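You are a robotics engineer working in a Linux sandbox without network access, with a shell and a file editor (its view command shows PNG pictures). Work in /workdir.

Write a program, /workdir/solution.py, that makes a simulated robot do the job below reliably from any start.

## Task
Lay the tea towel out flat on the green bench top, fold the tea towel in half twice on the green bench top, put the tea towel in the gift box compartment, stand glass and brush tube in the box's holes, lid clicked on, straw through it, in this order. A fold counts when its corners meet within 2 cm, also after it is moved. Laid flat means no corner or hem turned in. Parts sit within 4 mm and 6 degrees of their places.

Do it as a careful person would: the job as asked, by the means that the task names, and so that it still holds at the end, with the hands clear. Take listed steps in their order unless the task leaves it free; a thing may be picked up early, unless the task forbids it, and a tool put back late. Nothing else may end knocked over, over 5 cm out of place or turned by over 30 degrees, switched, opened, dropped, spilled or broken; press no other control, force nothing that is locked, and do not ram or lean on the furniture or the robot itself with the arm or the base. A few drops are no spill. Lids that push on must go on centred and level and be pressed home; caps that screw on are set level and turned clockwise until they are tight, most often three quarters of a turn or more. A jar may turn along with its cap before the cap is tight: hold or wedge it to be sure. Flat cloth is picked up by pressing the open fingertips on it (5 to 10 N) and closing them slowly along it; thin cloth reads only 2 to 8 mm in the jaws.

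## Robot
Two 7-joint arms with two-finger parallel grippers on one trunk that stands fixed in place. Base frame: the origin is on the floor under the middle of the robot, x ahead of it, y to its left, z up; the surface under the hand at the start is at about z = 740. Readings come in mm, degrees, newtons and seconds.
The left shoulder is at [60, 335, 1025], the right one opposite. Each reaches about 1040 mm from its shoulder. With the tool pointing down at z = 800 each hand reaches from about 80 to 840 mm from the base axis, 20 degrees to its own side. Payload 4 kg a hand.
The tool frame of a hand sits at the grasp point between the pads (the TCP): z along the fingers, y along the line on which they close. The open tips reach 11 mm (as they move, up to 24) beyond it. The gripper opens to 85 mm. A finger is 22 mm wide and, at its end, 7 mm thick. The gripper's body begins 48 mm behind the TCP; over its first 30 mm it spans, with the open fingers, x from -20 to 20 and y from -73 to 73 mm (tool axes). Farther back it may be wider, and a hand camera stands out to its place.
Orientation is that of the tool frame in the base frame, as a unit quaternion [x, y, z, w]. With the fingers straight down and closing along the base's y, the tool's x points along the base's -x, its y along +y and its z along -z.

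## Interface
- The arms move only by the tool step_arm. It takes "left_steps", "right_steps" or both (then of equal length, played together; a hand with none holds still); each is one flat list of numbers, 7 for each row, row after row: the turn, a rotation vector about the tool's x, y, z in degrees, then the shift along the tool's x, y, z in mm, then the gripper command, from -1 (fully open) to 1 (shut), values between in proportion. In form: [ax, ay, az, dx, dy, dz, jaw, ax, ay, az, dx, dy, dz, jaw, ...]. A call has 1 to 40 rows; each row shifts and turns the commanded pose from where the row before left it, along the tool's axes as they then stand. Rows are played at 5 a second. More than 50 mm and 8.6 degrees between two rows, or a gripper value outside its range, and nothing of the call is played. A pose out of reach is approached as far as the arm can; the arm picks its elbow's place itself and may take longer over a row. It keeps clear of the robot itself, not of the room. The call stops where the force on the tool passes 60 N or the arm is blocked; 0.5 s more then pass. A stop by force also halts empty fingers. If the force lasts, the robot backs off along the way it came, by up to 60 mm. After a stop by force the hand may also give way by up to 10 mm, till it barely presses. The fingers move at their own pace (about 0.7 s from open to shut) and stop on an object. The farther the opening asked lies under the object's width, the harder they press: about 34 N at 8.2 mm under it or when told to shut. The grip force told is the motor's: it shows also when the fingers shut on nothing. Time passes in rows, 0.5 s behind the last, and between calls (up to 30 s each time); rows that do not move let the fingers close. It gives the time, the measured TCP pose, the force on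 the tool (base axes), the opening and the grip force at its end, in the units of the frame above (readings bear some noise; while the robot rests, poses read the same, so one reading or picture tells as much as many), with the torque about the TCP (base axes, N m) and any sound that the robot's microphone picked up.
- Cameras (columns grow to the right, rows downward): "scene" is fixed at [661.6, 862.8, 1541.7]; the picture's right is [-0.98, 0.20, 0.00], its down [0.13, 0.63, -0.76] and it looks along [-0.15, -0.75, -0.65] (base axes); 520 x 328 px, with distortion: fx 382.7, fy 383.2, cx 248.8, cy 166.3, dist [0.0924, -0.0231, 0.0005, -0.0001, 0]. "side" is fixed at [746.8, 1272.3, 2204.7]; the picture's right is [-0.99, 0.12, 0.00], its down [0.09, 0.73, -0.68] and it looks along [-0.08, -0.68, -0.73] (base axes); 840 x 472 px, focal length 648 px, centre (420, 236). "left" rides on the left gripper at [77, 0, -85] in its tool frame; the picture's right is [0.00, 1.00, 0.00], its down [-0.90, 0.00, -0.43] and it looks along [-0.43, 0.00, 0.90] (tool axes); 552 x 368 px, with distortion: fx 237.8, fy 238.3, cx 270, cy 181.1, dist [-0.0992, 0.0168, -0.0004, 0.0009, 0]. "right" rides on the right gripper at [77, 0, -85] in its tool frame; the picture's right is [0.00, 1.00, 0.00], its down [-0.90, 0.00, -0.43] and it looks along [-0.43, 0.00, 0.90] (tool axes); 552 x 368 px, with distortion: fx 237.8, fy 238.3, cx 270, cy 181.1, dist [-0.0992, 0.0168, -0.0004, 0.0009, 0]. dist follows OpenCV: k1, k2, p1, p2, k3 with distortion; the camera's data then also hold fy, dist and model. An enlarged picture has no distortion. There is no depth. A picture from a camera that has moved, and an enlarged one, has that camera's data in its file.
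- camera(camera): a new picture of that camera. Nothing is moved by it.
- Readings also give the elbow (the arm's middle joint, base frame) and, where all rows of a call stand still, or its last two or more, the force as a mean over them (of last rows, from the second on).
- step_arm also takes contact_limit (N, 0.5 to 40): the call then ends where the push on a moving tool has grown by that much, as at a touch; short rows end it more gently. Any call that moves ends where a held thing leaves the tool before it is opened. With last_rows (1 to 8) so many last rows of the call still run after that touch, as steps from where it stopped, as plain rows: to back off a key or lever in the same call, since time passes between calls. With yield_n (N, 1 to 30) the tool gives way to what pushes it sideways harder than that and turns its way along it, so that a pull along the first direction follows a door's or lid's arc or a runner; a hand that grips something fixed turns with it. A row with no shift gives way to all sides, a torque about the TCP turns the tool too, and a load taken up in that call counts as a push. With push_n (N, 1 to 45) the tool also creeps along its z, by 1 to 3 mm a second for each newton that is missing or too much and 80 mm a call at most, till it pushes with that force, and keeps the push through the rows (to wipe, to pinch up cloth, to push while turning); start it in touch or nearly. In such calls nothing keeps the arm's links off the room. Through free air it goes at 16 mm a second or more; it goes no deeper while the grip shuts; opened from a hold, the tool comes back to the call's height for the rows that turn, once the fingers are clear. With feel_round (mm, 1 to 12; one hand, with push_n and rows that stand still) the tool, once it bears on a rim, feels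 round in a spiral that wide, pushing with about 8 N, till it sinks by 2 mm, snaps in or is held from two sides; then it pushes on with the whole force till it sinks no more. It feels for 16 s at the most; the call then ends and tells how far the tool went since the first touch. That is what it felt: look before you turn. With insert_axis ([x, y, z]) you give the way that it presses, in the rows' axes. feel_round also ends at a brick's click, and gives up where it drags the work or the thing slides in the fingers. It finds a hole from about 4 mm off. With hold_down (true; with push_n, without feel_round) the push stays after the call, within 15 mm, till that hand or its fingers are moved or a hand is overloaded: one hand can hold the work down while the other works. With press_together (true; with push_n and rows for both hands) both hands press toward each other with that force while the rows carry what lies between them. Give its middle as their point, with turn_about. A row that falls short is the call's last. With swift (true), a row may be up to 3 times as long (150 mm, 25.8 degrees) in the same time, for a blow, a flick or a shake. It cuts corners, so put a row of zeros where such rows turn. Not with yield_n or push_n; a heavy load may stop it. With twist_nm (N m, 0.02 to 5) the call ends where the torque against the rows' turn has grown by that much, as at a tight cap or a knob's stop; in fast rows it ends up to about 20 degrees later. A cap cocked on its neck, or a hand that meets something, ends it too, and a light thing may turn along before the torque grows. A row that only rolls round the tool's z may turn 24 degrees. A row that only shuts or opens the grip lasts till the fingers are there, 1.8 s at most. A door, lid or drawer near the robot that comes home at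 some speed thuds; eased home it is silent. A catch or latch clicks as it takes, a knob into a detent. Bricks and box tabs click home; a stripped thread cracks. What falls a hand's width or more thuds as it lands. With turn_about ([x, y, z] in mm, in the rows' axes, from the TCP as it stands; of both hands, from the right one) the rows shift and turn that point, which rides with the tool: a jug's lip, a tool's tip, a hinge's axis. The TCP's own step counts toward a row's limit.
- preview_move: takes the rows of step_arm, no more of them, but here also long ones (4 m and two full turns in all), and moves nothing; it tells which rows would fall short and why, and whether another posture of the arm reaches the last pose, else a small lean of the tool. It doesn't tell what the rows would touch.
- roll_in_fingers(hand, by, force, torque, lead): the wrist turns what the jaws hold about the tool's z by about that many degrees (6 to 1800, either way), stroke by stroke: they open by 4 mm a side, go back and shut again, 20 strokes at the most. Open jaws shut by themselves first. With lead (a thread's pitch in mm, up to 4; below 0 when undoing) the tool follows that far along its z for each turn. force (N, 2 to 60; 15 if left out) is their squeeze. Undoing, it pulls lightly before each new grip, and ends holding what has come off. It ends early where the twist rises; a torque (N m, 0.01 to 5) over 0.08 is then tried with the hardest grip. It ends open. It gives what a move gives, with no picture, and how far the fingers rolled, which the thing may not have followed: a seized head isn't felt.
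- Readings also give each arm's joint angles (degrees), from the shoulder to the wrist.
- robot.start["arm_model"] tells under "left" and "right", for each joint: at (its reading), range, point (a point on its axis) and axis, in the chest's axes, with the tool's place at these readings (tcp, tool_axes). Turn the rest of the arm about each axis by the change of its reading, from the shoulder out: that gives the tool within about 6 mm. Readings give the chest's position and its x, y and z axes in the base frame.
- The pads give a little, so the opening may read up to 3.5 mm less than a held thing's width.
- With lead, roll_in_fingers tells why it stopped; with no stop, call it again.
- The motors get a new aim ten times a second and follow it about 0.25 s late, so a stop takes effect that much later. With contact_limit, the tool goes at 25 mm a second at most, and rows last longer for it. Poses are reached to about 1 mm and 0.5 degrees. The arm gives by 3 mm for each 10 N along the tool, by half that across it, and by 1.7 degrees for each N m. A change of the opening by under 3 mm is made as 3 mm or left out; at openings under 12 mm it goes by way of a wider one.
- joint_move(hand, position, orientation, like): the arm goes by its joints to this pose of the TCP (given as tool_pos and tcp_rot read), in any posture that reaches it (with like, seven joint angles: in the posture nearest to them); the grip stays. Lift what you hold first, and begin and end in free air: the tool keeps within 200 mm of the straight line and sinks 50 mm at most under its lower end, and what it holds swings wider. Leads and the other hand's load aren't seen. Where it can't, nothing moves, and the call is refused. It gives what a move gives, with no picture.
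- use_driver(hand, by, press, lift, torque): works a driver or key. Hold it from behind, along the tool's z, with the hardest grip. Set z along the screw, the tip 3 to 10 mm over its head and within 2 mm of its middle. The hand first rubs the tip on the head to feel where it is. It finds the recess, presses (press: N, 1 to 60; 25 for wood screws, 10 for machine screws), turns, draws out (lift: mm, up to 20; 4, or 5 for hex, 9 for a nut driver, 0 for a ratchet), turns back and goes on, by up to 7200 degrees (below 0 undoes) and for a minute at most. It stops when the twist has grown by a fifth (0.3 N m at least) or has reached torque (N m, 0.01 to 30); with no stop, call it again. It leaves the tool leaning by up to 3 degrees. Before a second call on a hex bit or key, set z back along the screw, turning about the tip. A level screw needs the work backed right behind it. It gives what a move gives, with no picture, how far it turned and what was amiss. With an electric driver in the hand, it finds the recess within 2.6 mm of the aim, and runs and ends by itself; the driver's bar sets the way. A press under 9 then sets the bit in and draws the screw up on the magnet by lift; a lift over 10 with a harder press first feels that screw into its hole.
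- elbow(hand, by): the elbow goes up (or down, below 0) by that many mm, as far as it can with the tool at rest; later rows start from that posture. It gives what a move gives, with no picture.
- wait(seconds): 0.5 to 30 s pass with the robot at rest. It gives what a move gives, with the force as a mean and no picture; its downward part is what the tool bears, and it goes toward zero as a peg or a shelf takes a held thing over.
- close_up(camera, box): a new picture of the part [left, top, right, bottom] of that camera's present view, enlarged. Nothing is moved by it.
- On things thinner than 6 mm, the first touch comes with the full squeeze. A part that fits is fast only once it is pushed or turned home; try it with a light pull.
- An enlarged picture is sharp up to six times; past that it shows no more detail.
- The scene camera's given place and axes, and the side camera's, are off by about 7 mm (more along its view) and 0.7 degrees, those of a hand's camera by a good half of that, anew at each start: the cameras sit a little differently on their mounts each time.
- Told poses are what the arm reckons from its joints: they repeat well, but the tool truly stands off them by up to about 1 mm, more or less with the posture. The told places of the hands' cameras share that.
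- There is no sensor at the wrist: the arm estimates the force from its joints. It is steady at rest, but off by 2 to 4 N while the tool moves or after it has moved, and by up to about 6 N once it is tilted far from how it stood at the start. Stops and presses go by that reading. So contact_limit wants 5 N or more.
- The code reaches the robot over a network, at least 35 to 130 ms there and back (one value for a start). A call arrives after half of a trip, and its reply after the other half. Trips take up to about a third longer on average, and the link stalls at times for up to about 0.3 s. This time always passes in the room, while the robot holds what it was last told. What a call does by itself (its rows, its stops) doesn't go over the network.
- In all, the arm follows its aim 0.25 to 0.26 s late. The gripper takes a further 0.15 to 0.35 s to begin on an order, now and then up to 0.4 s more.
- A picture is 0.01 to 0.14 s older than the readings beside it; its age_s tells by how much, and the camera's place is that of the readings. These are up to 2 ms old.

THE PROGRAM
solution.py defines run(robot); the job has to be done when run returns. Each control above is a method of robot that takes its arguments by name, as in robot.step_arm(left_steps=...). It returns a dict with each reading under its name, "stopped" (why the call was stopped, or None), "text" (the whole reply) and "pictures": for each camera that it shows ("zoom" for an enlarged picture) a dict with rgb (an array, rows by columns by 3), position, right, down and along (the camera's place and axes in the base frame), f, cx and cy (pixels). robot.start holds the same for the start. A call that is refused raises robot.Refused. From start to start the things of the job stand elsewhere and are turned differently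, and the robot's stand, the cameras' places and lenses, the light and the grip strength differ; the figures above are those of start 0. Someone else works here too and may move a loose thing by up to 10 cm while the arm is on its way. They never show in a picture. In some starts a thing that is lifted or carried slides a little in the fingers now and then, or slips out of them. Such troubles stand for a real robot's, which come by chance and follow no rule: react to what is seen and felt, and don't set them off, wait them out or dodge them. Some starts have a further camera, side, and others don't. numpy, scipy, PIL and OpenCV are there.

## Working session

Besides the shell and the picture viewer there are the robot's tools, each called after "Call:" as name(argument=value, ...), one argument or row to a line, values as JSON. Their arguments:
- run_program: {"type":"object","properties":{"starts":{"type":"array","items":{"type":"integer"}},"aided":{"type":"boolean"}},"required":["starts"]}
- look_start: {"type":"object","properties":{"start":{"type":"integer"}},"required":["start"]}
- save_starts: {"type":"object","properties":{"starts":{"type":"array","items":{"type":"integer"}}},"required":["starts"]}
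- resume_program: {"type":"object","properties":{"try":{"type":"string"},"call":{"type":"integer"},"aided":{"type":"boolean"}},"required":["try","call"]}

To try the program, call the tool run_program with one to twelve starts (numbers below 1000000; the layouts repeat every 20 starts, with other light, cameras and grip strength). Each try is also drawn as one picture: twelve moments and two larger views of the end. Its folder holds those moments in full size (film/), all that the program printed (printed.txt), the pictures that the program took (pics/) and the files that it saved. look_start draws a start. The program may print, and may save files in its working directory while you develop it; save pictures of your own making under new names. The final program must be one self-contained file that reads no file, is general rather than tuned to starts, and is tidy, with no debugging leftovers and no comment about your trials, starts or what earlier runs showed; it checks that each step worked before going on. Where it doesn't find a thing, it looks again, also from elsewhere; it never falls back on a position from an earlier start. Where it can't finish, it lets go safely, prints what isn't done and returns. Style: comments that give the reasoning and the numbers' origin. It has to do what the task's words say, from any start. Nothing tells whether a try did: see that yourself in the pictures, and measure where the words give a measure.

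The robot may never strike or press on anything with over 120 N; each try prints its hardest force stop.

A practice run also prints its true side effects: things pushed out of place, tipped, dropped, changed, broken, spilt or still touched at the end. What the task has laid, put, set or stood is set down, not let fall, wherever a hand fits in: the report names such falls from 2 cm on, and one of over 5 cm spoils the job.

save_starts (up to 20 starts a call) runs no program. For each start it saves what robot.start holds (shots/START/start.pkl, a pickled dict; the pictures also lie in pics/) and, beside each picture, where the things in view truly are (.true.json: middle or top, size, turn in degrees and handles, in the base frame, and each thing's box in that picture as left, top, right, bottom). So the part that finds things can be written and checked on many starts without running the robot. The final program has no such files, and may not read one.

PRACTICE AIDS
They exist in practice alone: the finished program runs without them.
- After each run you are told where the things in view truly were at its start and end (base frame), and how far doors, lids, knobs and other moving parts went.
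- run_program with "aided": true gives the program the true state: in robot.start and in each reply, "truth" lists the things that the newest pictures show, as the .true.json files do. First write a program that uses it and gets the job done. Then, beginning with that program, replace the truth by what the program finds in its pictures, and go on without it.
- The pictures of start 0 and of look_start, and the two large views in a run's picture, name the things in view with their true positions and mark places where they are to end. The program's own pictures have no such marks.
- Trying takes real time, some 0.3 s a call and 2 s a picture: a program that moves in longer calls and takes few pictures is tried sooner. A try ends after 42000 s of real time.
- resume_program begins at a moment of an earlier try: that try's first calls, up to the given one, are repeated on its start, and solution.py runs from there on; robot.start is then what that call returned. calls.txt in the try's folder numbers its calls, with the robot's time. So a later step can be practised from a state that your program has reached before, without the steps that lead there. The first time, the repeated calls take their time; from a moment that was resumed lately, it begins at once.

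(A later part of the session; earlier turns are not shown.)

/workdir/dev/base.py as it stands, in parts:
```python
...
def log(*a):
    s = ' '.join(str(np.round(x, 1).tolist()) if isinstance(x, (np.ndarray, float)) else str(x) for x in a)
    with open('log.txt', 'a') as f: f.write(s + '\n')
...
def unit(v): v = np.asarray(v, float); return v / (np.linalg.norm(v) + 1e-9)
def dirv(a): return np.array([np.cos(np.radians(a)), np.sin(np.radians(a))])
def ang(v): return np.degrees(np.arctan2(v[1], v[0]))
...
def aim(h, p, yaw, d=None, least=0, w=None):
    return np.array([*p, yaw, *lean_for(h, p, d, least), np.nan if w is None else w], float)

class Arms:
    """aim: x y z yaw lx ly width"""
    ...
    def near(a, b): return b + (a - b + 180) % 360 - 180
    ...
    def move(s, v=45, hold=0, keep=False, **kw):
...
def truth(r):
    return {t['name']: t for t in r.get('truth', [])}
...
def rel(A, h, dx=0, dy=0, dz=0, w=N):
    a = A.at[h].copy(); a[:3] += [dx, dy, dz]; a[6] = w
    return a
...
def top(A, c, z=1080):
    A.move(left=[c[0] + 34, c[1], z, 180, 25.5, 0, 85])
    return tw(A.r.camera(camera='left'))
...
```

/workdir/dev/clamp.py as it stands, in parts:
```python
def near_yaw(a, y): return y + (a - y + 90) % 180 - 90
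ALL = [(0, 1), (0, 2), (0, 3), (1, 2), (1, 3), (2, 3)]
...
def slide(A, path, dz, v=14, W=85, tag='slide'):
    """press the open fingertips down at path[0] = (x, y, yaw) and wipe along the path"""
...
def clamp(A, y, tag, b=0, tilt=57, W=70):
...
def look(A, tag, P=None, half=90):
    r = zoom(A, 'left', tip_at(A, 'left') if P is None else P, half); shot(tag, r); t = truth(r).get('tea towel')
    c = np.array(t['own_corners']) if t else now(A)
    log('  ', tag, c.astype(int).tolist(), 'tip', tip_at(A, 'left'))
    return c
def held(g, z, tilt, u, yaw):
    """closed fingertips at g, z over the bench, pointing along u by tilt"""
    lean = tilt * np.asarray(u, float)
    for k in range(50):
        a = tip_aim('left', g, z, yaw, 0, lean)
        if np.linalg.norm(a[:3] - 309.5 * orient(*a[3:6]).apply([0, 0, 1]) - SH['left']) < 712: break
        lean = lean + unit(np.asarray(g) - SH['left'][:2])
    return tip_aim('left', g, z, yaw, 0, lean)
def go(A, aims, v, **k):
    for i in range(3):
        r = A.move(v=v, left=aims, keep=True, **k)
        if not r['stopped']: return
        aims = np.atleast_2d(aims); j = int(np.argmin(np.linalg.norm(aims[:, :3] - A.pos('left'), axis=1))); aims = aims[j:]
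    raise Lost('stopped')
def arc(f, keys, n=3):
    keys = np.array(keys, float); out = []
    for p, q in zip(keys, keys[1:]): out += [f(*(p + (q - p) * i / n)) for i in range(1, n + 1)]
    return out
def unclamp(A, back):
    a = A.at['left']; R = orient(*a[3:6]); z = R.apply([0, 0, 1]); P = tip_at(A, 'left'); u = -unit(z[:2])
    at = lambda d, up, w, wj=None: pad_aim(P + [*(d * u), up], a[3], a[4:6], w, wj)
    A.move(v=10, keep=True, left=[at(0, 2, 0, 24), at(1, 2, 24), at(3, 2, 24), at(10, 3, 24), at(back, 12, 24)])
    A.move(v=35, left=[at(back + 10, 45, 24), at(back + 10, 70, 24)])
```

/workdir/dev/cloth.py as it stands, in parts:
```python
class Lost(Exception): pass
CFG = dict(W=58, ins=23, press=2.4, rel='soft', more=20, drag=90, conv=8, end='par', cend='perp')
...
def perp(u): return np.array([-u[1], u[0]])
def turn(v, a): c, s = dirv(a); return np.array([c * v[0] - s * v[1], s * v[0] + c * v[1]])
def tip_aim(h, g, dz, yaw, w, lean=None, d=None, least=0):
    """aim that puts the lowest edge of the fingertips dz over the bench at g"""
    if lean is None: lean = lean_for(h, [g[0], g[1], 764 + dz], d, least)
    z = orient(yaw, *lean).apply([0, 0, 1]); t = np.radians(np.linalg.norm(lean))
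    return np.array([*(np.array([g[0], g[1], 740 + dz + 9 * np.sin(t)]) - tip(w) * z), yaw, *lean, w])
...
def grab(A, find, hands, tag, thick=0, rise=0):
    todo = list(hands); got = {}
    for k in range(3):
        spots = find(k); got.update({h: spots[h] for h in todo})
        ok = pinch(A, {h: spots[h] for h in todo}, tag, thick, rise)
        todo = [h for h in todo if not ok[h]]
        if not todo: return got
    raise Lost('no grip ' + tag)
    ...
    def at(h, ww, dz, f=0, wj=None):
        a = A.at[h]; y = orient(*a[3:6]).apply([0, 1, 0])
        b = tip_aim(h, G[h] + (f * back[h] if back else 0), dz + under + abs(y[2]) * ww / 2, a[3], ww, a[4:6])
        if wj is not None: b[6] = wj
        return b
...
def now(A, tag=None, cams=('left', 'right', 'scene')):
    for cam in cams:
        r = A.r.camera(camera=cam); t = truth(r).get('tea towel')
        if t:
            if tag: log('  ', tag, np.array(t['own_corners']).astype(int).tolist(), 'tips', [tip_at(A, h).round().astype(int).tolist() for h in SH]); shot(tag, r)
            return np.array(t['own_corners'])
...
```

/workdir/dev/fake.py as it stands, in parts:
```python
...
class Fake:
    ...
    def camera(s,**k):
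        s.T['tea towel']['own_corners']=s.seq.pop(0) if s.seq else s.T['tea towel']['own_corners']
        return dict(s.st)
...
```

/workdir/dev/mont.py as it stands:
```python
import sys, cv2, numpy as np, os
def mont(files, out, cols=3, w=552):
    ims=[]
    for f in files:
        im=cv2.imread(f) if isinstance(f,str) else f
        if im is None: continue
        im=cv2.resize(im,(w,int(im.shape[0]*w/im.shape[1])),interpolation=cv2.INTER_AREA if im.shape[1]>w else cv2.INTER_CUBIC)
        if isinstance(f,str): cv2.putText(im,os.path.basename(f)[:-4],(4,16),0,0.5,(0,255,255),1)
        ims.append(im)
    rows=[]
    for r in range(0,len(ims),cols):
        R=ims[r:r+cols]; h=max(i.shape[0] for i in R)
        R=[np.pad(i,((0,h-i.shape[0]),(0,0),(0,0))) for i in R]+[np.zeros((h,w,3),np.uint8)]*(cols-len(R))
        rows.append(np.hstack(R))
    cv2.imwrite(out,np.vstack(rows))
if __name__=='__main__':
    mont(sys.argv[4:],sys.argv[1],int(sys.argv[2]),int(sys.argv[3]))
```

Call:
resume_program(
  try="011_start6",
  call=38,
  aided=true,
)

```text
start 6: the program ran to its end; ended at 137 s after 30 calls; force stops 0; side effects: none; picture: runs/014_start6/film.png
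truly, at the start (base frame, mm): tea towel middle [412.0, 457.0, 762.0], its own corners [[502.0, 554.0, 743.0], [498.0, 468.0, 741.0], [312.0, 367.0, 741.0], [459.0, 485.0, 771.0]], 22% lying open; green bench top top [630.0, 280.0, 740.0], turned 90.0 degrees; gift box compartment top [581.0, 8.0, 744.0], turned -64.0 degrees; gift box middle [565.0, 40.0, 760.0], turned -64.0 degrees; gift glass middle [302.0, -25.0, 801.0], turned 91.0 degrees; short steel straw middle [303.0, -95.0, 822.0], turned 91.0 degrees; green brush tube middle [303.0, -151.0, 801.0], turned 91.0 degrees; dark gift lid middle [301.0, 57.0, 753.0], turned 91.0 degrees; narrow parts tray middle [302.0, -43.0, 754.0], turned -89.0 degrees
truly, at the end (base frame, mm): tea towel middle [365.0, 604.0, 746.0], its own corners [[440.0, 659.0, 762.0], [500.0, 639.0, 749.0], [458.0, 661.0, 745.0], [453.0, 656.0, 741.0]], 25% lying open; green bench top top [630.0, 280.0, 740.0], turned 90.0 degrees; gift box compartment top [581.0, 8.0, 744.0], turned -64.0 degrees; gift box middle [565.0, 40.0, 760.0], turned -64.0 degrees; gift glass middle [302.0, -25.0, 801.0], turned 91.0 degrees; short steel straw middle [303.0, -95.0, 822.0], turned 91.0 degrees; green brush tube middle [303.0, -151.0, 801.0], turned 91.0 degrees; dark gift lid middle [301.0, 57.0, 753.0], turned 91.0 degrees; narrow parts tray middle [302.0, -43.0, 754.0], turned -89.0 degrees
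```

```bash
cd /workdir; d=$(ls -d runs/014*); cut -c1-200 $d/log.txt; python3 dev/mont.py v/m.png 4 460 $d/s*.jpg
```

```text
turn F [-0.6, -0.8, 4.6] [-1.4, -4.2, 4.6]
turned t 99.0 real 84
   towel [[351, 752, 741], [357, 746, 744], [713, 663, 746], [706, 659, 743]] open 0.47 top 773.0 sides [9, 365, 8, 366] diag 372 359
TURNED gaps along/across [[6, -6], [7, 4]] max 9
pull F [-0.7, -1.8, 7.6] [5.1, -0.2, 4.6]
pulled t 109.2 real 155
   towel [[208, 697, 713], [207, 693, 722], [609, 642, 746], [604, 637, 743]] open 0.47 top 764.0 sides [9, 405, 7, 401] diag 406 401
PULLED gaps along/across [[-1, -4], [5, 5]] max 9
   k1_before [[208, 697, 713], [207, 693, 722], [609, 642, 746], [604, 637, 743]] tip [190.1, 636.9, 725.6]
   k1_under [[213, 696, 711], [210, 692, 719], [609, 642, 746], [604, 637, 743]] tip [243.4, 628.7, 726.2]
CLAMP k1 w 4.5 9.1 F [-0.9, -0.5, -1.4] q [-122, 62, -18, 120, -51, 43, 79]
   k1_shut [[221, 679, 711], [194, 680, 743], [609, 642, 747], [604, 637, 743]] tip [224.1, 632.2, 743.0]
   f2_near [[421, 667, 808], [451, 652, 829], [458, 661, 746], [453, 656, 743]] tip [420.7, 604.3, 806.0]
   f2_over [[425, 663, 769], [462, 647, 773], [458, 661, 744], [453, 656, 741]] tip [424.8, 602.2, 759.7]
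fold2 t 136.4 real 355
   towel [[440, 659, 762], [500, 639, 749], [458, 661, 745], [453, 656, 741]] open 0.25 top 785.0 sides [64, 47, 8, 24] diag 24 50
FOLD2 gaps along/across [[-62, 12], [-18, -4], [-13, 1], [45, -16], [49, -10], [4, 6]] max 64
```

View /workdir/v/m.png

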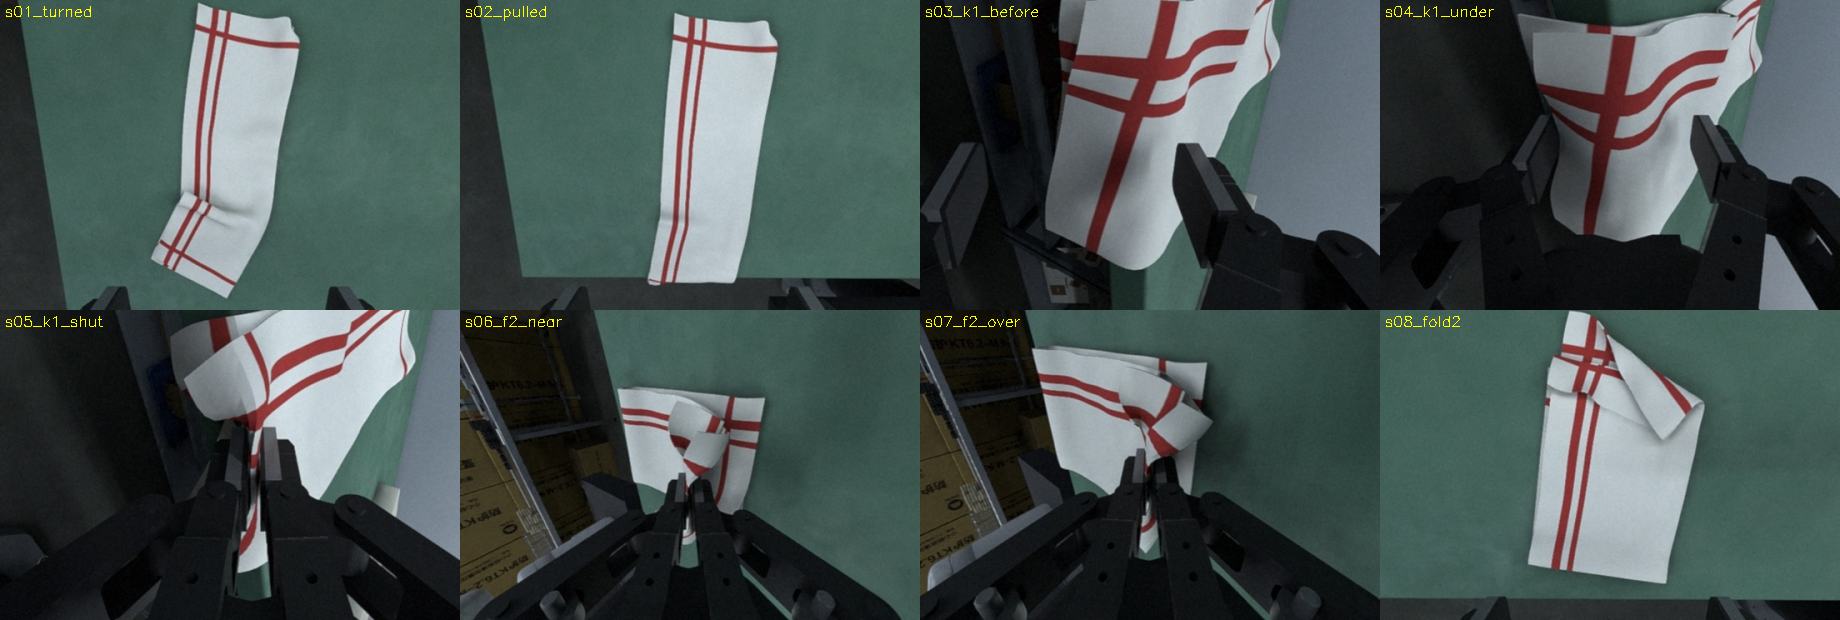

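```bash
cd /workdir; cat > dev/second.py <<'E'
def ends(c):
    o = np.argsort(np.linalg.norm(c - c[0], axis=1)); a, b = o[:2], o[2:]
    return (a, b) if c[a, 1].mean() - c[a, 0].mean() > c[b, 1].mean() - c[b, 0].mean() else (b, a)
def spread(c): return max(np.linalg.norm(c[i] - c[j]) for i, j in ALL)
def stack(tag, c, b, order):
    m = c[:, :2].mean(0); log(tag, 'max', int(spread(c)), 'along/across', [turn(c[i, :2] - m, -b).round().astype(int).tolist() for i in order], 'z', [int(c[i, 2] - 740) for i in order])
def fold2(A, c, hem_side):
    """hem_side: unit vector from the first crease to the hems"""
    Y = 640; wide = 141; nr, fr = ends(c); pn, pf = c[nr, :2].mean(0), c[fr, :2].mean(0); u = unit(pn - pf); n = perp(u) * np.sign(perp(u) @ hem_side)
    g = (pn + pf) / 2 - n * wide * CFG['across']; W = CFG['W2']; yaw = near_yaw(ang(n), 180)
    grab(A, lambda k: {'left': (g, g, yaw, W + 6 * k)}, ['left'], 'f2', thick=CFG['th2']); now(A, 'f2_held')
    cam_is_hem = -dirv(yaw) @ n < 0; cam_is_hem = dirv(yaw) @ n < 0
    side = 1 if cam_is_hem else -1      # hems at +y when the yaw is 270
    plus = turn([1, 0], yaw - 270)      # this half ends on top
    top_, low = (nr, fr) if u @ plus > 0 else (fr, nr)
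    lo = lambda p: sorted(p, key=lambda i: c[i, 2])
    order = [*lo(low)[::-1], *lo(top_)]
    H = lambda x, z, t, dy=0: held([XE + x, Y + dy], z, t, [1, 0], 270); free = 217 - W / 2
    go(A, rel(A, 'left', dz=free + 10), 36)
    for i, how in enumerate(CFG['lays']):
        if i: go(A, arc(H, [(free + 45, 12, -35), (free - 20, 110, -15), (free - 90, free + 30, 0)]), 36)
        if how == 'edge':
            go(A, [H(-40, free + 30, 0), H(-40, 75, 0)], 36, hold=3); now(A, 'hang', ('scene', 'left'))
            go(A, arc(H, [(-40, 75, 0), (30, 55, -15), (free, 30, -35), (free + 45, 12, -35)]), 20)
        elif how == 'high':
            go(A, [H(-30, free + 30, 0), H(-30, free - 50, 0)], 36, hold=3)
            go(A, arc(H, [(-30, free - 50, 0), (40, free - 60, 0), (free - 40, 70, -25), (free + 45, 12, -35)]), 20)
        else:
            go(A, H(15, free + 30, 0), 36, hold=3)
            go(A, arc(H, [(15, free + 30, 0), (50, free - 25, 0), (45 + free * .5, free * .45, -18), (free + 25, 24, -35), (free + 45, 12, -35)]), 22)
        stack('LAY ' + how, now(A, 'lay', ('left',)), 90, order)
    unclamp(A, 30); A.move(left=[N, N, 900, N, 0, 0, N])
    c = top(A, [XE + 150, Y], 1040, 'fold2'); stack('FOLD2', c, 90, order)
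    return c, side, order, np.array([XE + 45 + 217 - W / 2 + 15, Y])
def carry(A, c, side, order, crease, T):
    wide = 141; p = c[:, :2].mean(0); q = crease - p; b0 = ang(q) + side * np.degrees(np.arctan2(wide * CFG['across'], 212)); th = CFG['diag']
    lg, sh = dirv(b0), -side * perp(dirv(b0)); g = p + 85 * lg + wide / 2 * sh; b1 = side * th
    Yc = 640 + side * (0 if th else CFG['off']); p1 = np.array([XE - CFG['over'], Yc]); g1 = p1 + turn(g - p, b1 - b0)
    slide(A, [[*g, 180 + b0], [*g1, 180 + b1]], 4, tag='pull2'); c = top(A, [XE + 100, 640], 1040, 'pulled2'); stack('PULLED2', c, 90 + b1, order)
    y = c[:, 1].mean() - side * (0 if th else CFG['off']); c = clamp(A, y, 'k2'); stack('CLAMPED2', c, 90, order)
    hold_at = turn(np.array([XE - 6, y]) - (p1 + turn(106 * lg + wide / 2 * sh, b1 - b0)), -b1)   # from the stack's middle, in its frame
    K = T['gift box compartment']; C = np.array(K['top'][:2]); u = dirv(K['yaw'] + 90); u = u * np.sign(u @ (C - [60, 335]))
    end = C + 22 * u + turn(hold_at, ang(u)); u = turn(u, -b1); yaw = 270 + ang(u); free = (261 if th else 217) - CFG['over'] + 6
    H = lambda x, z, t: held([XE + x, y], z, t, [1, 0], 270); B = lambda s, z, t: held(end + s * u, z, t, u, yaw)
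    go(A, arc(H, [(-6, 8, 57), (-10, 120, 35), (60, free + 90, 10)]), 40, right=aim('right', [400, -330, 1050], -135, w=85))
    go(A, [B(free + 45, free + 85, 10), B(free + 45, free + 10, 10)], 40, hold=3); now(A, 'c_hang', ('scene', 'left'))
    go(A, arc(B, [(free + 45, free + 10, 10), (free - 20, free + 5, 10), (free * .55, free * .55, 25), (25, 38, 40), (0, 18, 40)]), 22); look(A, 'c_laid', half=130)
    unclamp(A, 25)
    c = top(A, C, 1060, 'box'); stack('BOX', c, ang(u) + b1 + 90, order)
E
cat > dev/exp10a.py <<'E'
def run(robot):
    try: work(robot)
    except Lost as e: log('LOST', e)
    except Exception:
        import traceback; log('LOST crash', traceback.format_exc())
def work(robot):
    global XE
    A = Arms(robot); r = robot.camera(camera='left'); T = truth(r); T.update(truth(robot.camera(camera='scene'))); T.update(truth(robot.camera(camera='right'))); XE = 230.
    A.at['left'][3] = 180
    CFG.update(W2=46, th2=1.5, across=.5, lays=['plain', 'edge', 'high', 'edge'], diag=34, over=34, off=40)
    c = np.array(T['tea towel']['own_corners'])
    carry(A, *fold2(A, c, np.array([1., 0])), T)
E
cat dev/base.py dev/cloth.py dev/clamp.py dev/second.py dev/exp10a.py > solution.py
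cat > dev/dry10.py <<'E'
import sys; sys.path.insert(0,'/workdir/dev')
from fake import *
import os; os.chdir('/tmp')
import solution as S_
f=Fake(int(sys.argv[1])); S_.save=lambda n,r:r; f.seq=[]
f.st['pictures']={'zoom':{'rgb':None}}
f.T['tea towel']['own_corners']=[[467, 730, 741], [466, 721, 744], [488, 290, 746], [484, 296, 743]]
def setc(tag):
    c={'fold2':[[270,570,742]]*4,'pulled2':[[196,640,742]]*4}.get(tag)
    if c: f.T['tea towel']['own_corners']=c
rt,rl=S_.top,S_.look
S_.top=lambda A,c,z,tag,**o:(setc(tag),print(tag),rt(A,c,z,tag,**o))[2]
S_.look=lambda A,tag,*a,**k:(setc(tag),print(tag),rl(A,tag,*a,**k))[2]
if os.path.exists('log.txt'): os.remove('log.txt')
S_.run(f); print(open('log.txt').read())
E
python3 dev/dry10.py 6 | cut -c1-200 | grep -v towel
```

```text
fold2
pulled2
k2_before
k2_under
k2_shut
c_laid
box
  SHORT left 770.4 , 0.0, 0.0] | right_moment: [0.0, 0.0, 0.0] | right_gripper_width: 85.0 | right_grasp_force: 0.1 | right_joint angles: [-12.7, 29.4, -48.8, 77.8, 21.9, 82.4, 144.8] | right_elbow: [
PINCH f2 left OK W 46 lean [0, 0] F 0.0 w 3 0.0 Fxy [0.0, 0.0] dt 2.4
   f2_held [[467, 730, 741], [466, 721, 744], [488, 290, 746], [484, 296, 743]] tips [[406, 506, 765], [507, -196, 1035]]
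   lay [[467, 730, 741], [466, 721, 744], [488, 290, 746], [484, 296, 743]] tips [[469, 640, 757], [507, -196, 1035]]
LAY plain max 440 along/across [[212, 10], [221, 9], [-213, -8], [-219, -12]] z [4, 1, 3, 6]
   hang [[467, 730, 741], [466, 721, 744], [488, 290, 746], [484, 296, 743]] tips [[190, 640, 815], [507, -196, 1035]]
   lay [[467, 730, 741], [466, 721, 744], [488, 290, 746], [484, 296, 743]] tips [[469, 640, 757], [507, -196, 1035]]
LAY edge max 440 along/across [[212, 10], [221, 9], [-213, -8], [-219, -12]] z [4, 1, 3, 6]
   lay [[467, 730, 741], [466, 721, 744], [488, 290, 746], [484, 296, 743]] tips [[469, 640, 757], [507, -196, 1035]]
LAY high max 440 along/across [[212, 10], [221, 9], [-213, -8], [-219, -12]] z [4, 1, 3, 6]
   hang [[467, 730, 741], [466, 721, 744], [488, 290, 746], [484, 296, 743]] tips [[190, 640, 815], [507, -196, 1035]]
   lay [[467, 730, 741], [466, 721, 744], [488, 290, 746], [484, 296, 743]] tips [[469, 640, 757], [507, -196, 1035]]
LAY edge max 440 along/across [[212, 10], [221, 9], [-213, -8], [-219, -12]] z [4, 1, 3, 6]
fold2 t 60.2 real 1
FOLD2 max 0 along/across [[0, 0], [0, 0], [0, 0], [0, 0]] z [2, 2, 2, 2]
pull2 F [0.0, 0.0, 0.0] [0.0, 0.0, 0.0]
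pulled2 t 68.6 real 1
PULLED2 max 0 along/across [[0, 0], [0, 0], [0, 0], [0, 0]] z [2, 2, 2, 2]
   k2_before [[196, 640, 742], [196, 640, 742], [196, 640, 742], [196, 640, 742]] tip [189.0, 640.0, 727.4]
   k2_under [[196, 640, 742], [196, 640, 742], [196, 640, 742], [196, 640, 742]] tip [243.0, 640.0, 727.4]
CLAMP k2 w 3 0.0 F [0.0, 0.0, 0.0] q [-97, 60, 17, 126, -78, 70, 101]
   k2_shut [[196, 640, 742], [196, 640, 742], [196, 640, 742], [196, 640, 742]] tip [224.0, 640.0, 744.1]
CLAMPED2 max 0 along/across [[0, 0], [0, 0], [0, 0], [0, 0]] z [2, 2, 2, 2]
   c_hang [[196, 640, 742], [196, 640, 742], [196, 640, 742], [196, 640, 742]] tips [[778, -8, 987], [400, -330, 1040]]
   c_laid [[196, 640, 742], [196, 640, 742], [196, 640, 742], [196, 640, 742]] tip [502.3, 30.7, 763.8]
box t 99.8 real 2
BOX max 0 along/across [[0, 0], [0, 0], [0, 0], [0, 0]] z [2, 2, 2, 2]
```

Call:
resume_program(
  try="011_start6",
  call=38,
  aided=true,
)

```text
start 6: the program ran to its end; ended at 182 s after 51 calls; force stops 0; side effects: none; picture: runs/015_start6/film.png
truly, at the start (base frame, mm): tea towel middle [412.0, 457.0, 762.0], its own corners [[502.0, 554.0, 743.0], [498.0, 468.0, 741.0], [312.0, 367.0, 741.0], [459.0, 485.0, 771.0]], 22% lying open; green bench top top [630.0, 280.0, 740.0], turned 90.0 degrees; gift box compartment top [581.0, 8.0, 744.0], turned -64.0 degrees; gift box middle [565.0, 40.0, 760.0], turned -64.0 degrees; gift glass middle [302.0, -25.0, 801.0], turned 91.0 degrees; short steel straw middle [303.0, -95.0, 822.0], turned 91.0 degrees; green brush tube middle [303.0, -151.0, 801.0], turned 91.0 degrees; dark gift lid middle [301.0, 57.0, 753.0], turned 91.0 degrees; narrow parts tray middle [302.0, -43.0, 754.0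], turned -89.0 degrees
truly, at the end (base frame, mm): tea towel middle [584.0, 27.0, 749.0], its own corners [[456.0, 20.0, 746.0], [471.0, 42.0, 750.0], [463.0, 53.0, 745.0], [456.0, 13.0, 745.0]], 27% lying open; green bench top top [630.0, 280.0, 740.0], turned 90.0 degrees; gift box compartment top [581.0, 8.0, 744.0], turned -64.0 degrees; gift box middle [565.0, 40.0, 760.0], turned -64.0 degrees; gift glass middle [302.0, -25.0, 801.0], turned 91.0 degrees; short steel straw middle [303.0, -95.0, 822.0], turned 91.0 degrees; green brush tube middle [303.0, -151.0, 801.0], turned 91.0 degrees; dark gift lid middle [301.0, 57.0, 753.0], turned 91.0 degrees; narrow parts tray middle [302.0, -43.0, 754.0], turned -89.0 degrees
```

```bash
cd /workdir; d=$(ls -d runs/015*); grep -v -E "^   (towel|lay|hang)" $d/log.txt | cut -c1-200; python3 dev/mont.py v/m.png 4 460 $d/s*.jpg
```

```text
PINCH f2 left OK W 46 lean [0, 0] F 8.2 w 3.5 6.4 Fxy [0.2, -0.2] dt 2.5
   f2_held [[457, 712, 741], [456, 703, 744], [482, 310, 747], [477, 313, 743]] tips [[405, 506, 765], [400, 93, 990]]
LAY plain max 61 along/across [[12, 9], [-3, 26], [-36, -21], [26, -15]] z [4, 1, 1, 1]
LAY edge max 37 along/across [[6, -12], [-7, 10], [-16, 9], [17, -7]] z [7, 1, 1, 1]
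LAY high max 51 along/across [[8, -12], [-12, 11], [-20, 13], [25, -11]] z [8, 1, 1, 1]
LAY edge max 39 along/across [[7, -12], [-8, 10], [-16, 12], [18, -9]] z [7, 1, 1, 1]
fold2 t 142.3 real 474
FOLD2 max 39 along/across [[7, -12], [-8, 10], [-16, 12], [18, -9]] z [7, 1, 1, 1]
pull2 F [0.3, 0.3, 3.0] [3.9, -1.6, 2.4]
pulled2 t 150.6 real 524
PULLED2 max 39 along/across [[5, -12], [-7, 10], [-14, 13], [16, -12]] z [7, -7, -7, -3]
   k2_before [[193, 629, 733], [204, 652, 747], [198, 661, 737], [195, 622, 733]] tip [189.4, 640.2, 727.1]
   k2_under [[193, 629, 733], [204, 652, 747], [198, 661, 737], [195, 622, 733]] tip [243.7, 639.7, 727.8]
CLAMP k2 w 4.9 35.7 F [2.5, 0.3, 4.4] q [-126, 63, -21, 125, -61, 38, 85]
   k2_shut [[196, 628, 769], [205, 651, 763], [202, 661, 763], [197, 621, 766]] tip [227.0, 639.0, 748.2]
CLAMPED2 max 40 along/across [[11, -5], [-12, 4], [-19, 3], [21, -2]] z [23, 29, 26, 23]
   c_hang [[762, -15, 1024], [769, 6, 1013], [769, 17, 1014], [761, -22, 1023]] tips [[777, -9, 989], [399, -330, 1040]]
   c_laid [[477, 22, 795], [487, 44, 787], [487, 55, 788], [477, 15, 793]] tip [501.6, 30.1, 766.6]
box t 181.9 real 808
BOX max 40 along/across [[5, -13], [-8, 10], [-15, 13], [18, -11]] z [10, 6, 5, 5]
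```

View /workdir/v/m.png

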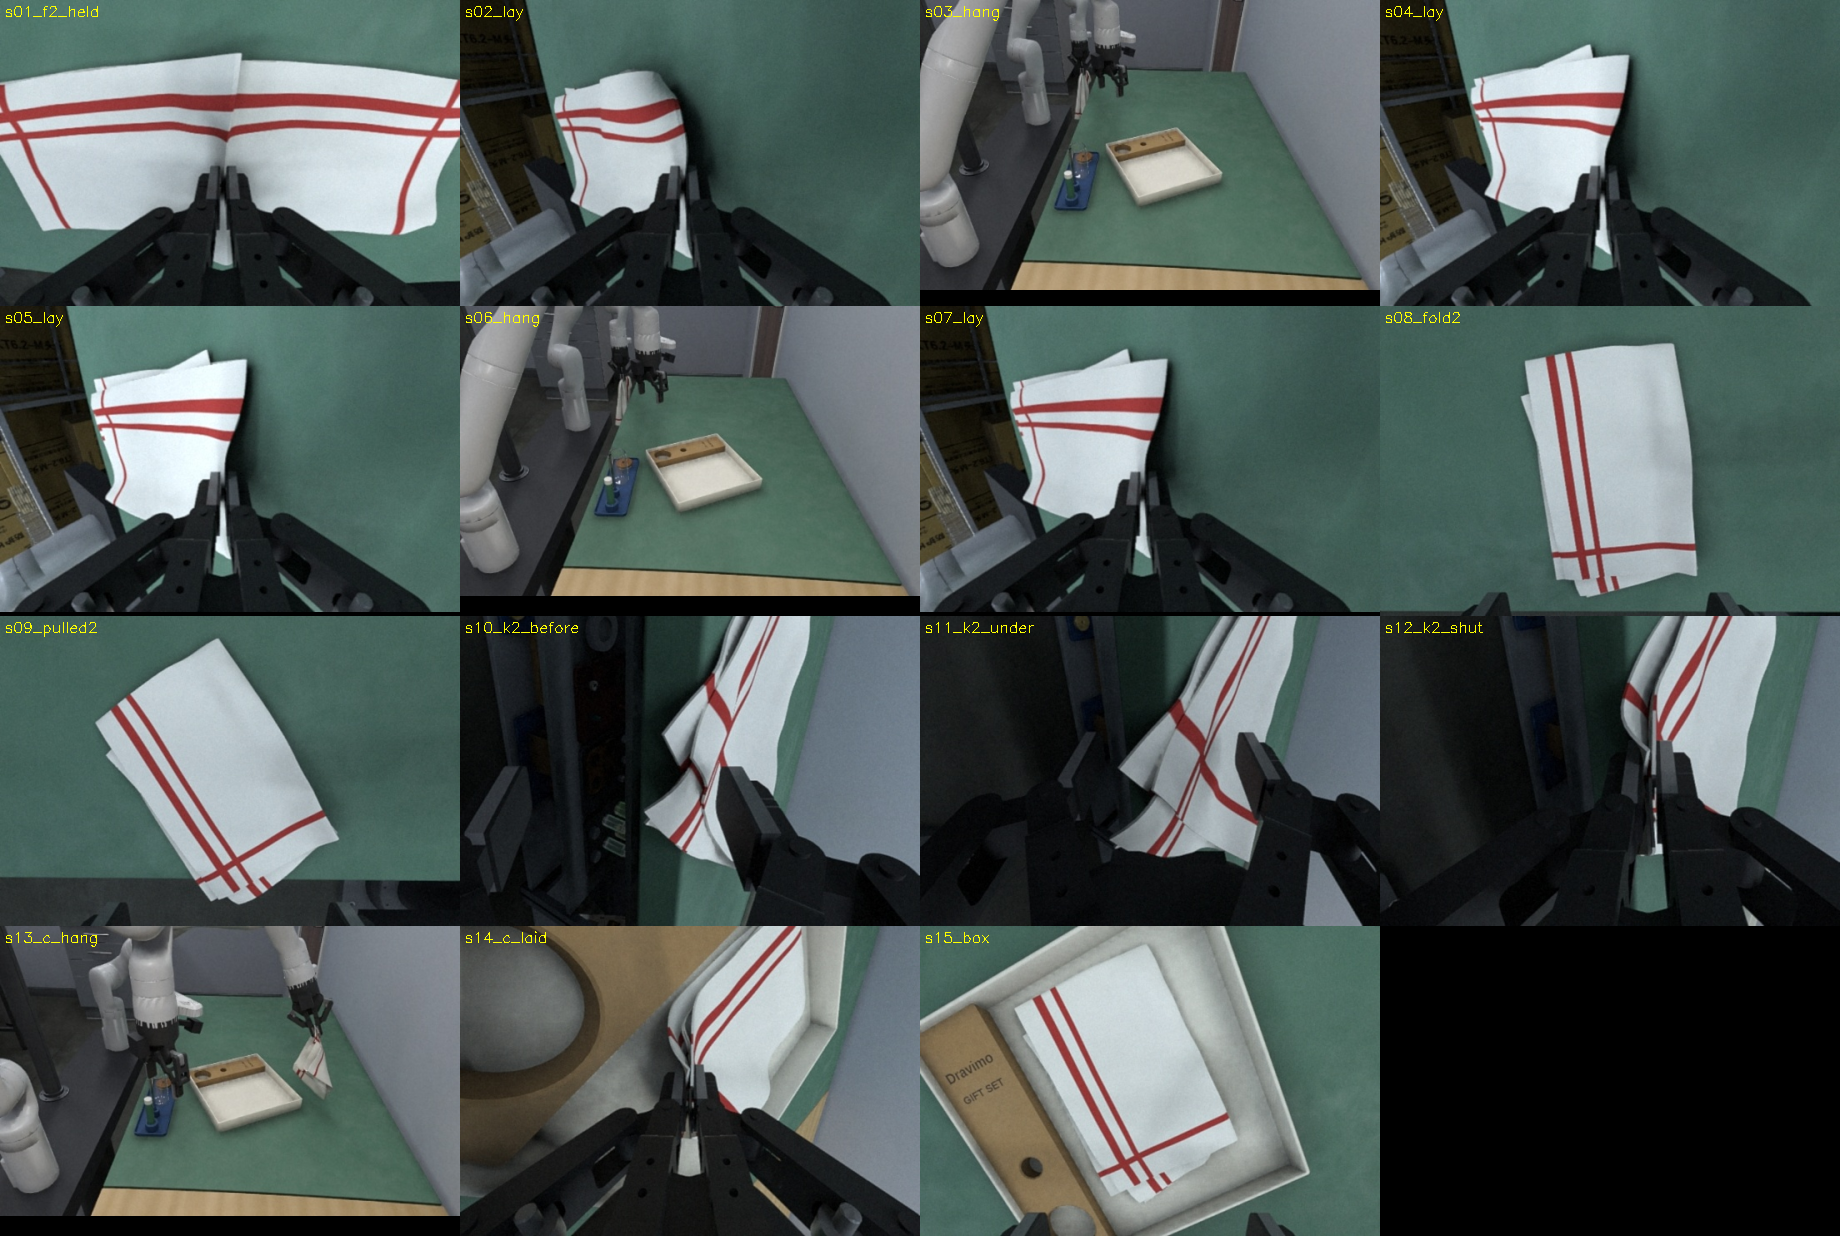

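```bash
cd /workdir
python3 - <<'E'
s=open('dev/second.py').read()
s=s.replace("def fold2(A, c, hem_side):",'''def slow_pinch(A, g, yaw, W, dz, step, stop=0, up=0):
    T = lambda z, w, wj=None: np.r_[tip_aim('left', g, z, yaw, w)[:6], w if wj is None else wj]
    A.move(v=[45, 30], keep=True, left=[T(55, W), T(12, W)]); A.move(v=5, keep=True, left=T(dz, W)); f0 = A.last['left_wrist_force'][2]; t0 = A.last['time_s']
    ws = np.linspace(W, max(stop, 14), int(np.ceil((W - max(stop, 14)) / step)) + 1)
    P = [T(dz, a, b) for a, b in zip(ws, ws[1:])]
    for i, p in enumerate(P): p[:2] += (-1) ** i * 0.9 * dirv(yaw)
    A.move(keep=True, left=P); f1 = A.last['left_wrist_force'][2]; look(A, 'hump', [*(g - 50 * dirv(yaw)), 755], 60)
    A.move(keep=True, left=[T(dz + up, ws[-1]), T(dz + up, ws[-1], 0), T(dz + up, 0), T(dz + up + 2, 0)], hold=2)
    r = A.last; log('SLOW', W, 'F', f0, f1, 'w', r['left_gripper_width'], r['left_grasp_force'], 'dt', round(r['time_s'] - t0, 1))
def fold2(A, c, hem_side):''')
s=s.replace("    grab(A, lambda k: {'left': (g, g, yaw, W + 6 * k)}, ['left'], 'f2', thick=CFG['th2']); now(A, 'f2_held')",
"    log('before', c.astype(int).tolist()); yaw = A.near(ang(-n), 200)\n    if CFG['slow']: slow_pinch(A, g, yaw, W, *CFG['slow'])\n    else: grab(A, lambda k: {'left': (g, g, yaw, W + 6 * k)}, ['left'], 'f2', thick=CFG['th2'])\n    look(A, 'f2_held', [*(g + 50 * n), 765], 60); go(A, rel(A, 'left', dz=70), 15); look(A, 'f2_up', [*(g + 50 * n), 825], 80); log('w', A.last['left_gripper_width'], A.last['left_grasp_force'])")
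s=s.replace("go(A, rel(A, 'left', dz=free + 10), 36)","go(A, rel(A, 'left', dz=free - 60), 36)")
s=s.replace("    unclamp(A, 30); A.move(","    if CFG.get('quick'): raise Lost('done')\n    unclamp(A, 30); A.move(")
open('dev/second.py','w').write(s)
s=open('dev/exp10a.py').read()
s=s.replace("lays=['plain', 'edge', 'high', 'edge'], diag=34, over=34, off=40)","lays=['edge'], diag=34, over=34, off=40, quick=1, slow=None); CFG.update(VAR)")
open('dev/exp10a.py','w').write(s)
E
cat > dev/var.sh <<'E'
#!/bin/bash
cd /workdir; (cat dev/base.py dev/cloth.py dev/clamp.py dev/second.py dev/${2:-exp10a}.py; echo "VAR = dict($1)") > solution.py
E
chmod +x dev/var.sh; dev/var.sh "W2=84, slow=(-0.5,3.6)"; python3 dev/dry10.py 6 | cut -c1-150 | grep -E "unreach|LOST|SLOW|Error"
```

```text
SLOW 84 F 0.0 0.0 w 3 0.0 dt 6.4
LOST done
```

Call:
resume_program(
  try="011_start6",
  call=38,
  aided=true,
)

```text
start 6: the program ran to its end; ended at 115 s after 16 calls; force stops 0; side effects: gift towel is still touched; picture: runs/016_start6/film.png
truly, at the start (base frame, mm): tea towel middle [412.0, 457.0, 762.0], its own corners [[502.0, 554.0, 743.0], [498.0, 468.0, 741.0], [312.0, 367.0, 741.0], [459.0, 485.0, 771.0]], 22% lying open; green bench top top [630.0, 280.0, 740.0], turned 90.0 degrees; gift box compartment top [581.0, 8.0, 744.0], turned -64.0 degrees; gift box middle [565.0, 40.0, 760.0], turned -64.0 degrees; gift glass middle [302.0, -25.0, 801.0], turned 91.0 degrees; short steel straw middle [303.0, -95.0, 822.0], turned 91.0 degrees; green brush tube middle [303.0, -151.0, 801.0], turned 91.0 degrees; dark gift lid middle [301.0, 57.0, 753.0], turned 91.0 degrees; narrow parts tray middle [302.0, -43.0, 754.0], turned -89.0 degrees
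truly, at the end (base frame, mm): tea towel middle [371.0, 637.0, 750.0], its own corners [[250.0, 664.0, 742.0], [266.0, 683.0, 743.0], [273.0, 716.0, 741.0], [252.0, 658.0, 741.0]], 25% lying open; green bench top top [630.0, 280.0, 740.0], turned 90.0 degrees; gift box compartment top [581.0, 8.0, 744.0], turned -64.0 degrees; gift box middle [565.0, 40.0, 760.0], turned -64.0 degrees; gift glass middle [302.0, -25.0, 801.0], turned 91.0 degrees; short steel straw middle [303.0, -95.0, 822.0], turned 91.0 degrees; green brush tube middle [303.0, -151.0, 801.0], turned 91.0 degrees; dark gift lid middle [301.0, 57.0, 753.0], turned 91.0 degrees; narrow parts tray middle [302.0, -43.0, 754.0], turned -89.0 degrees
```

```bash
cd /workdir; dev/var.sh "W2=84, slow=(-0.5,3.6,26,7), across=.35"
```

```text
(no output)
```

Call:
resume_program(
  try="011_start6",
  call=38,
  aided=true,
)

```text
start 6: the program ran to its end; ended at 109 s after 16 calls; force stops 0; side effects: gift towel is still touched; picture: runs/017_start6/film.png
truly, at the start (base frame, mm): tea towel middle [412.0, 457.0, 762.0], its own corners [[502.0, 554.0, 743.0], [498.0, 468.0, 741.0], [312.0, 367.0, 741.0], [459.0, 485.0, 771.0]], 22% lying open; green bench top top [630.0, 280.0, 740.0], turned 90.0 degrees; gift box compartment top [581.0, 8.0, 744.0], turned -64.0 degrees; gift box middle [565.0, 40.0, 760.0], turned -64.0 degrees; gift glass middle [302.0, -25.0, 801.0], turned 91.0 degrees; short steel straw middle [303.0, -95.0, 822.0], turned 91.0 degrees; green brush tube middle [303.0, -151.0, 801.0], turned 91.0 degrees; dark gift lid middle [301.0, 57.0, 753.0], turned 91.0 degrees; narrow parts tray middle [302.0, -43.0, 754.0], turned -89.0 degrees
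truly, at the end (base frame, mm): tea towel middle [360.0, 635.0, 746.0], its own corners [[237.0, 705.0, 741.0], [257.0, 715.0, 742.0], [275.0, 706.0, 741.0], [274.0, 695.0, 742.0]], 27% lying open; green bench top top [630.0, 280.0, 740.0], turned 90.0 degrees; gift box compartment top [581.0, 8.0, 744.0], turned -64.0 degrees; gift box middle [565.0, 40.0, 760.0], turned -64.0 degrees; gift glass middle [302.0, -25.0, 801.0], turned 91.0 degrees; short steel straw middle [303.0, -95.0, 822.0], turned 91.0 degrees; green brush tube middle [303.0, -151.0, 801.0], turned 91.0 degrees; dark gift lid middle [301.0, 57.0, 753.0], turned 91.0 degrees; narrow parts tray middle [302.0, -43.0, 754.0], turned -89.0 degrees
```

```bash
cd /workdir; for d in runs/016* runs/017*; do grep -v -E "^   (towel|lay|hang)" $d/log.txt | cut -c1-200; done; python3 dev/mont.py v/m.png 5 380 runs/016*/s*.jpg runs/017*/s*.jpg
```

```text
before [[467, 730, 741], [466, 721, 744], [488, 290, 746], [484, 296, 743]]
   hump [[456, 698, 741], [455, 689, 744], [480, 322, 746], [475, 328, 743]] tip [407.2, 506.5, 742.4]
SLOW 84 F 6.9 5.2 w 3.8 10.4 dt 12.2
   f2_held [[456, 697, 741], [455, 688, 744], [478, 326, 746], [474, 330, 743]] tip [407.0, 506.9, 742.7]
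   f2_up [[451, 666, 741], [450, 657, 744], [477, 350, 746], [472, 354, 743]] tip [405.5, 506.4, 811.9]
w 3.8 10.4
LAY edge max 61 along/across [[3, -6], [-16, 10], [-22, 8], [36, -13]] z [3, 2, 1, 1]
LOST done
before [[467, 730, 741], [466, 721, 744], [488, 290, 746], [484, 296, 743]]
   hump [[473, 704, 741], [472, 692, 745], [496, 321, 746], [490, 325, 743]] tip [428.3, 506.3, 742.4]
  STOP stopped in row 2 (left hand): the held thing left the tool; the commanded pose is now the measured one
SLOW 84 F 7.6 7.4 w 12.2 9.4 dt 6.0
   f2_held [[471, 711, 741], [470, 699, 745], [495, 325, 747], [490, 329, 743]] tip [426.9, 506.9, 746.2]
   f2_up [[474, 690, 741], [474, 678, 745], [497, 364, 746], [492, 366, 743]] tip [427.2, 506.9, 816.9]
w 9.1 30.0
LAY edge max 38 along/across [[10, 4], [0, 24], [-10, -13], [1, -14]] z [2, 1, 2, 1]
LOST done
```

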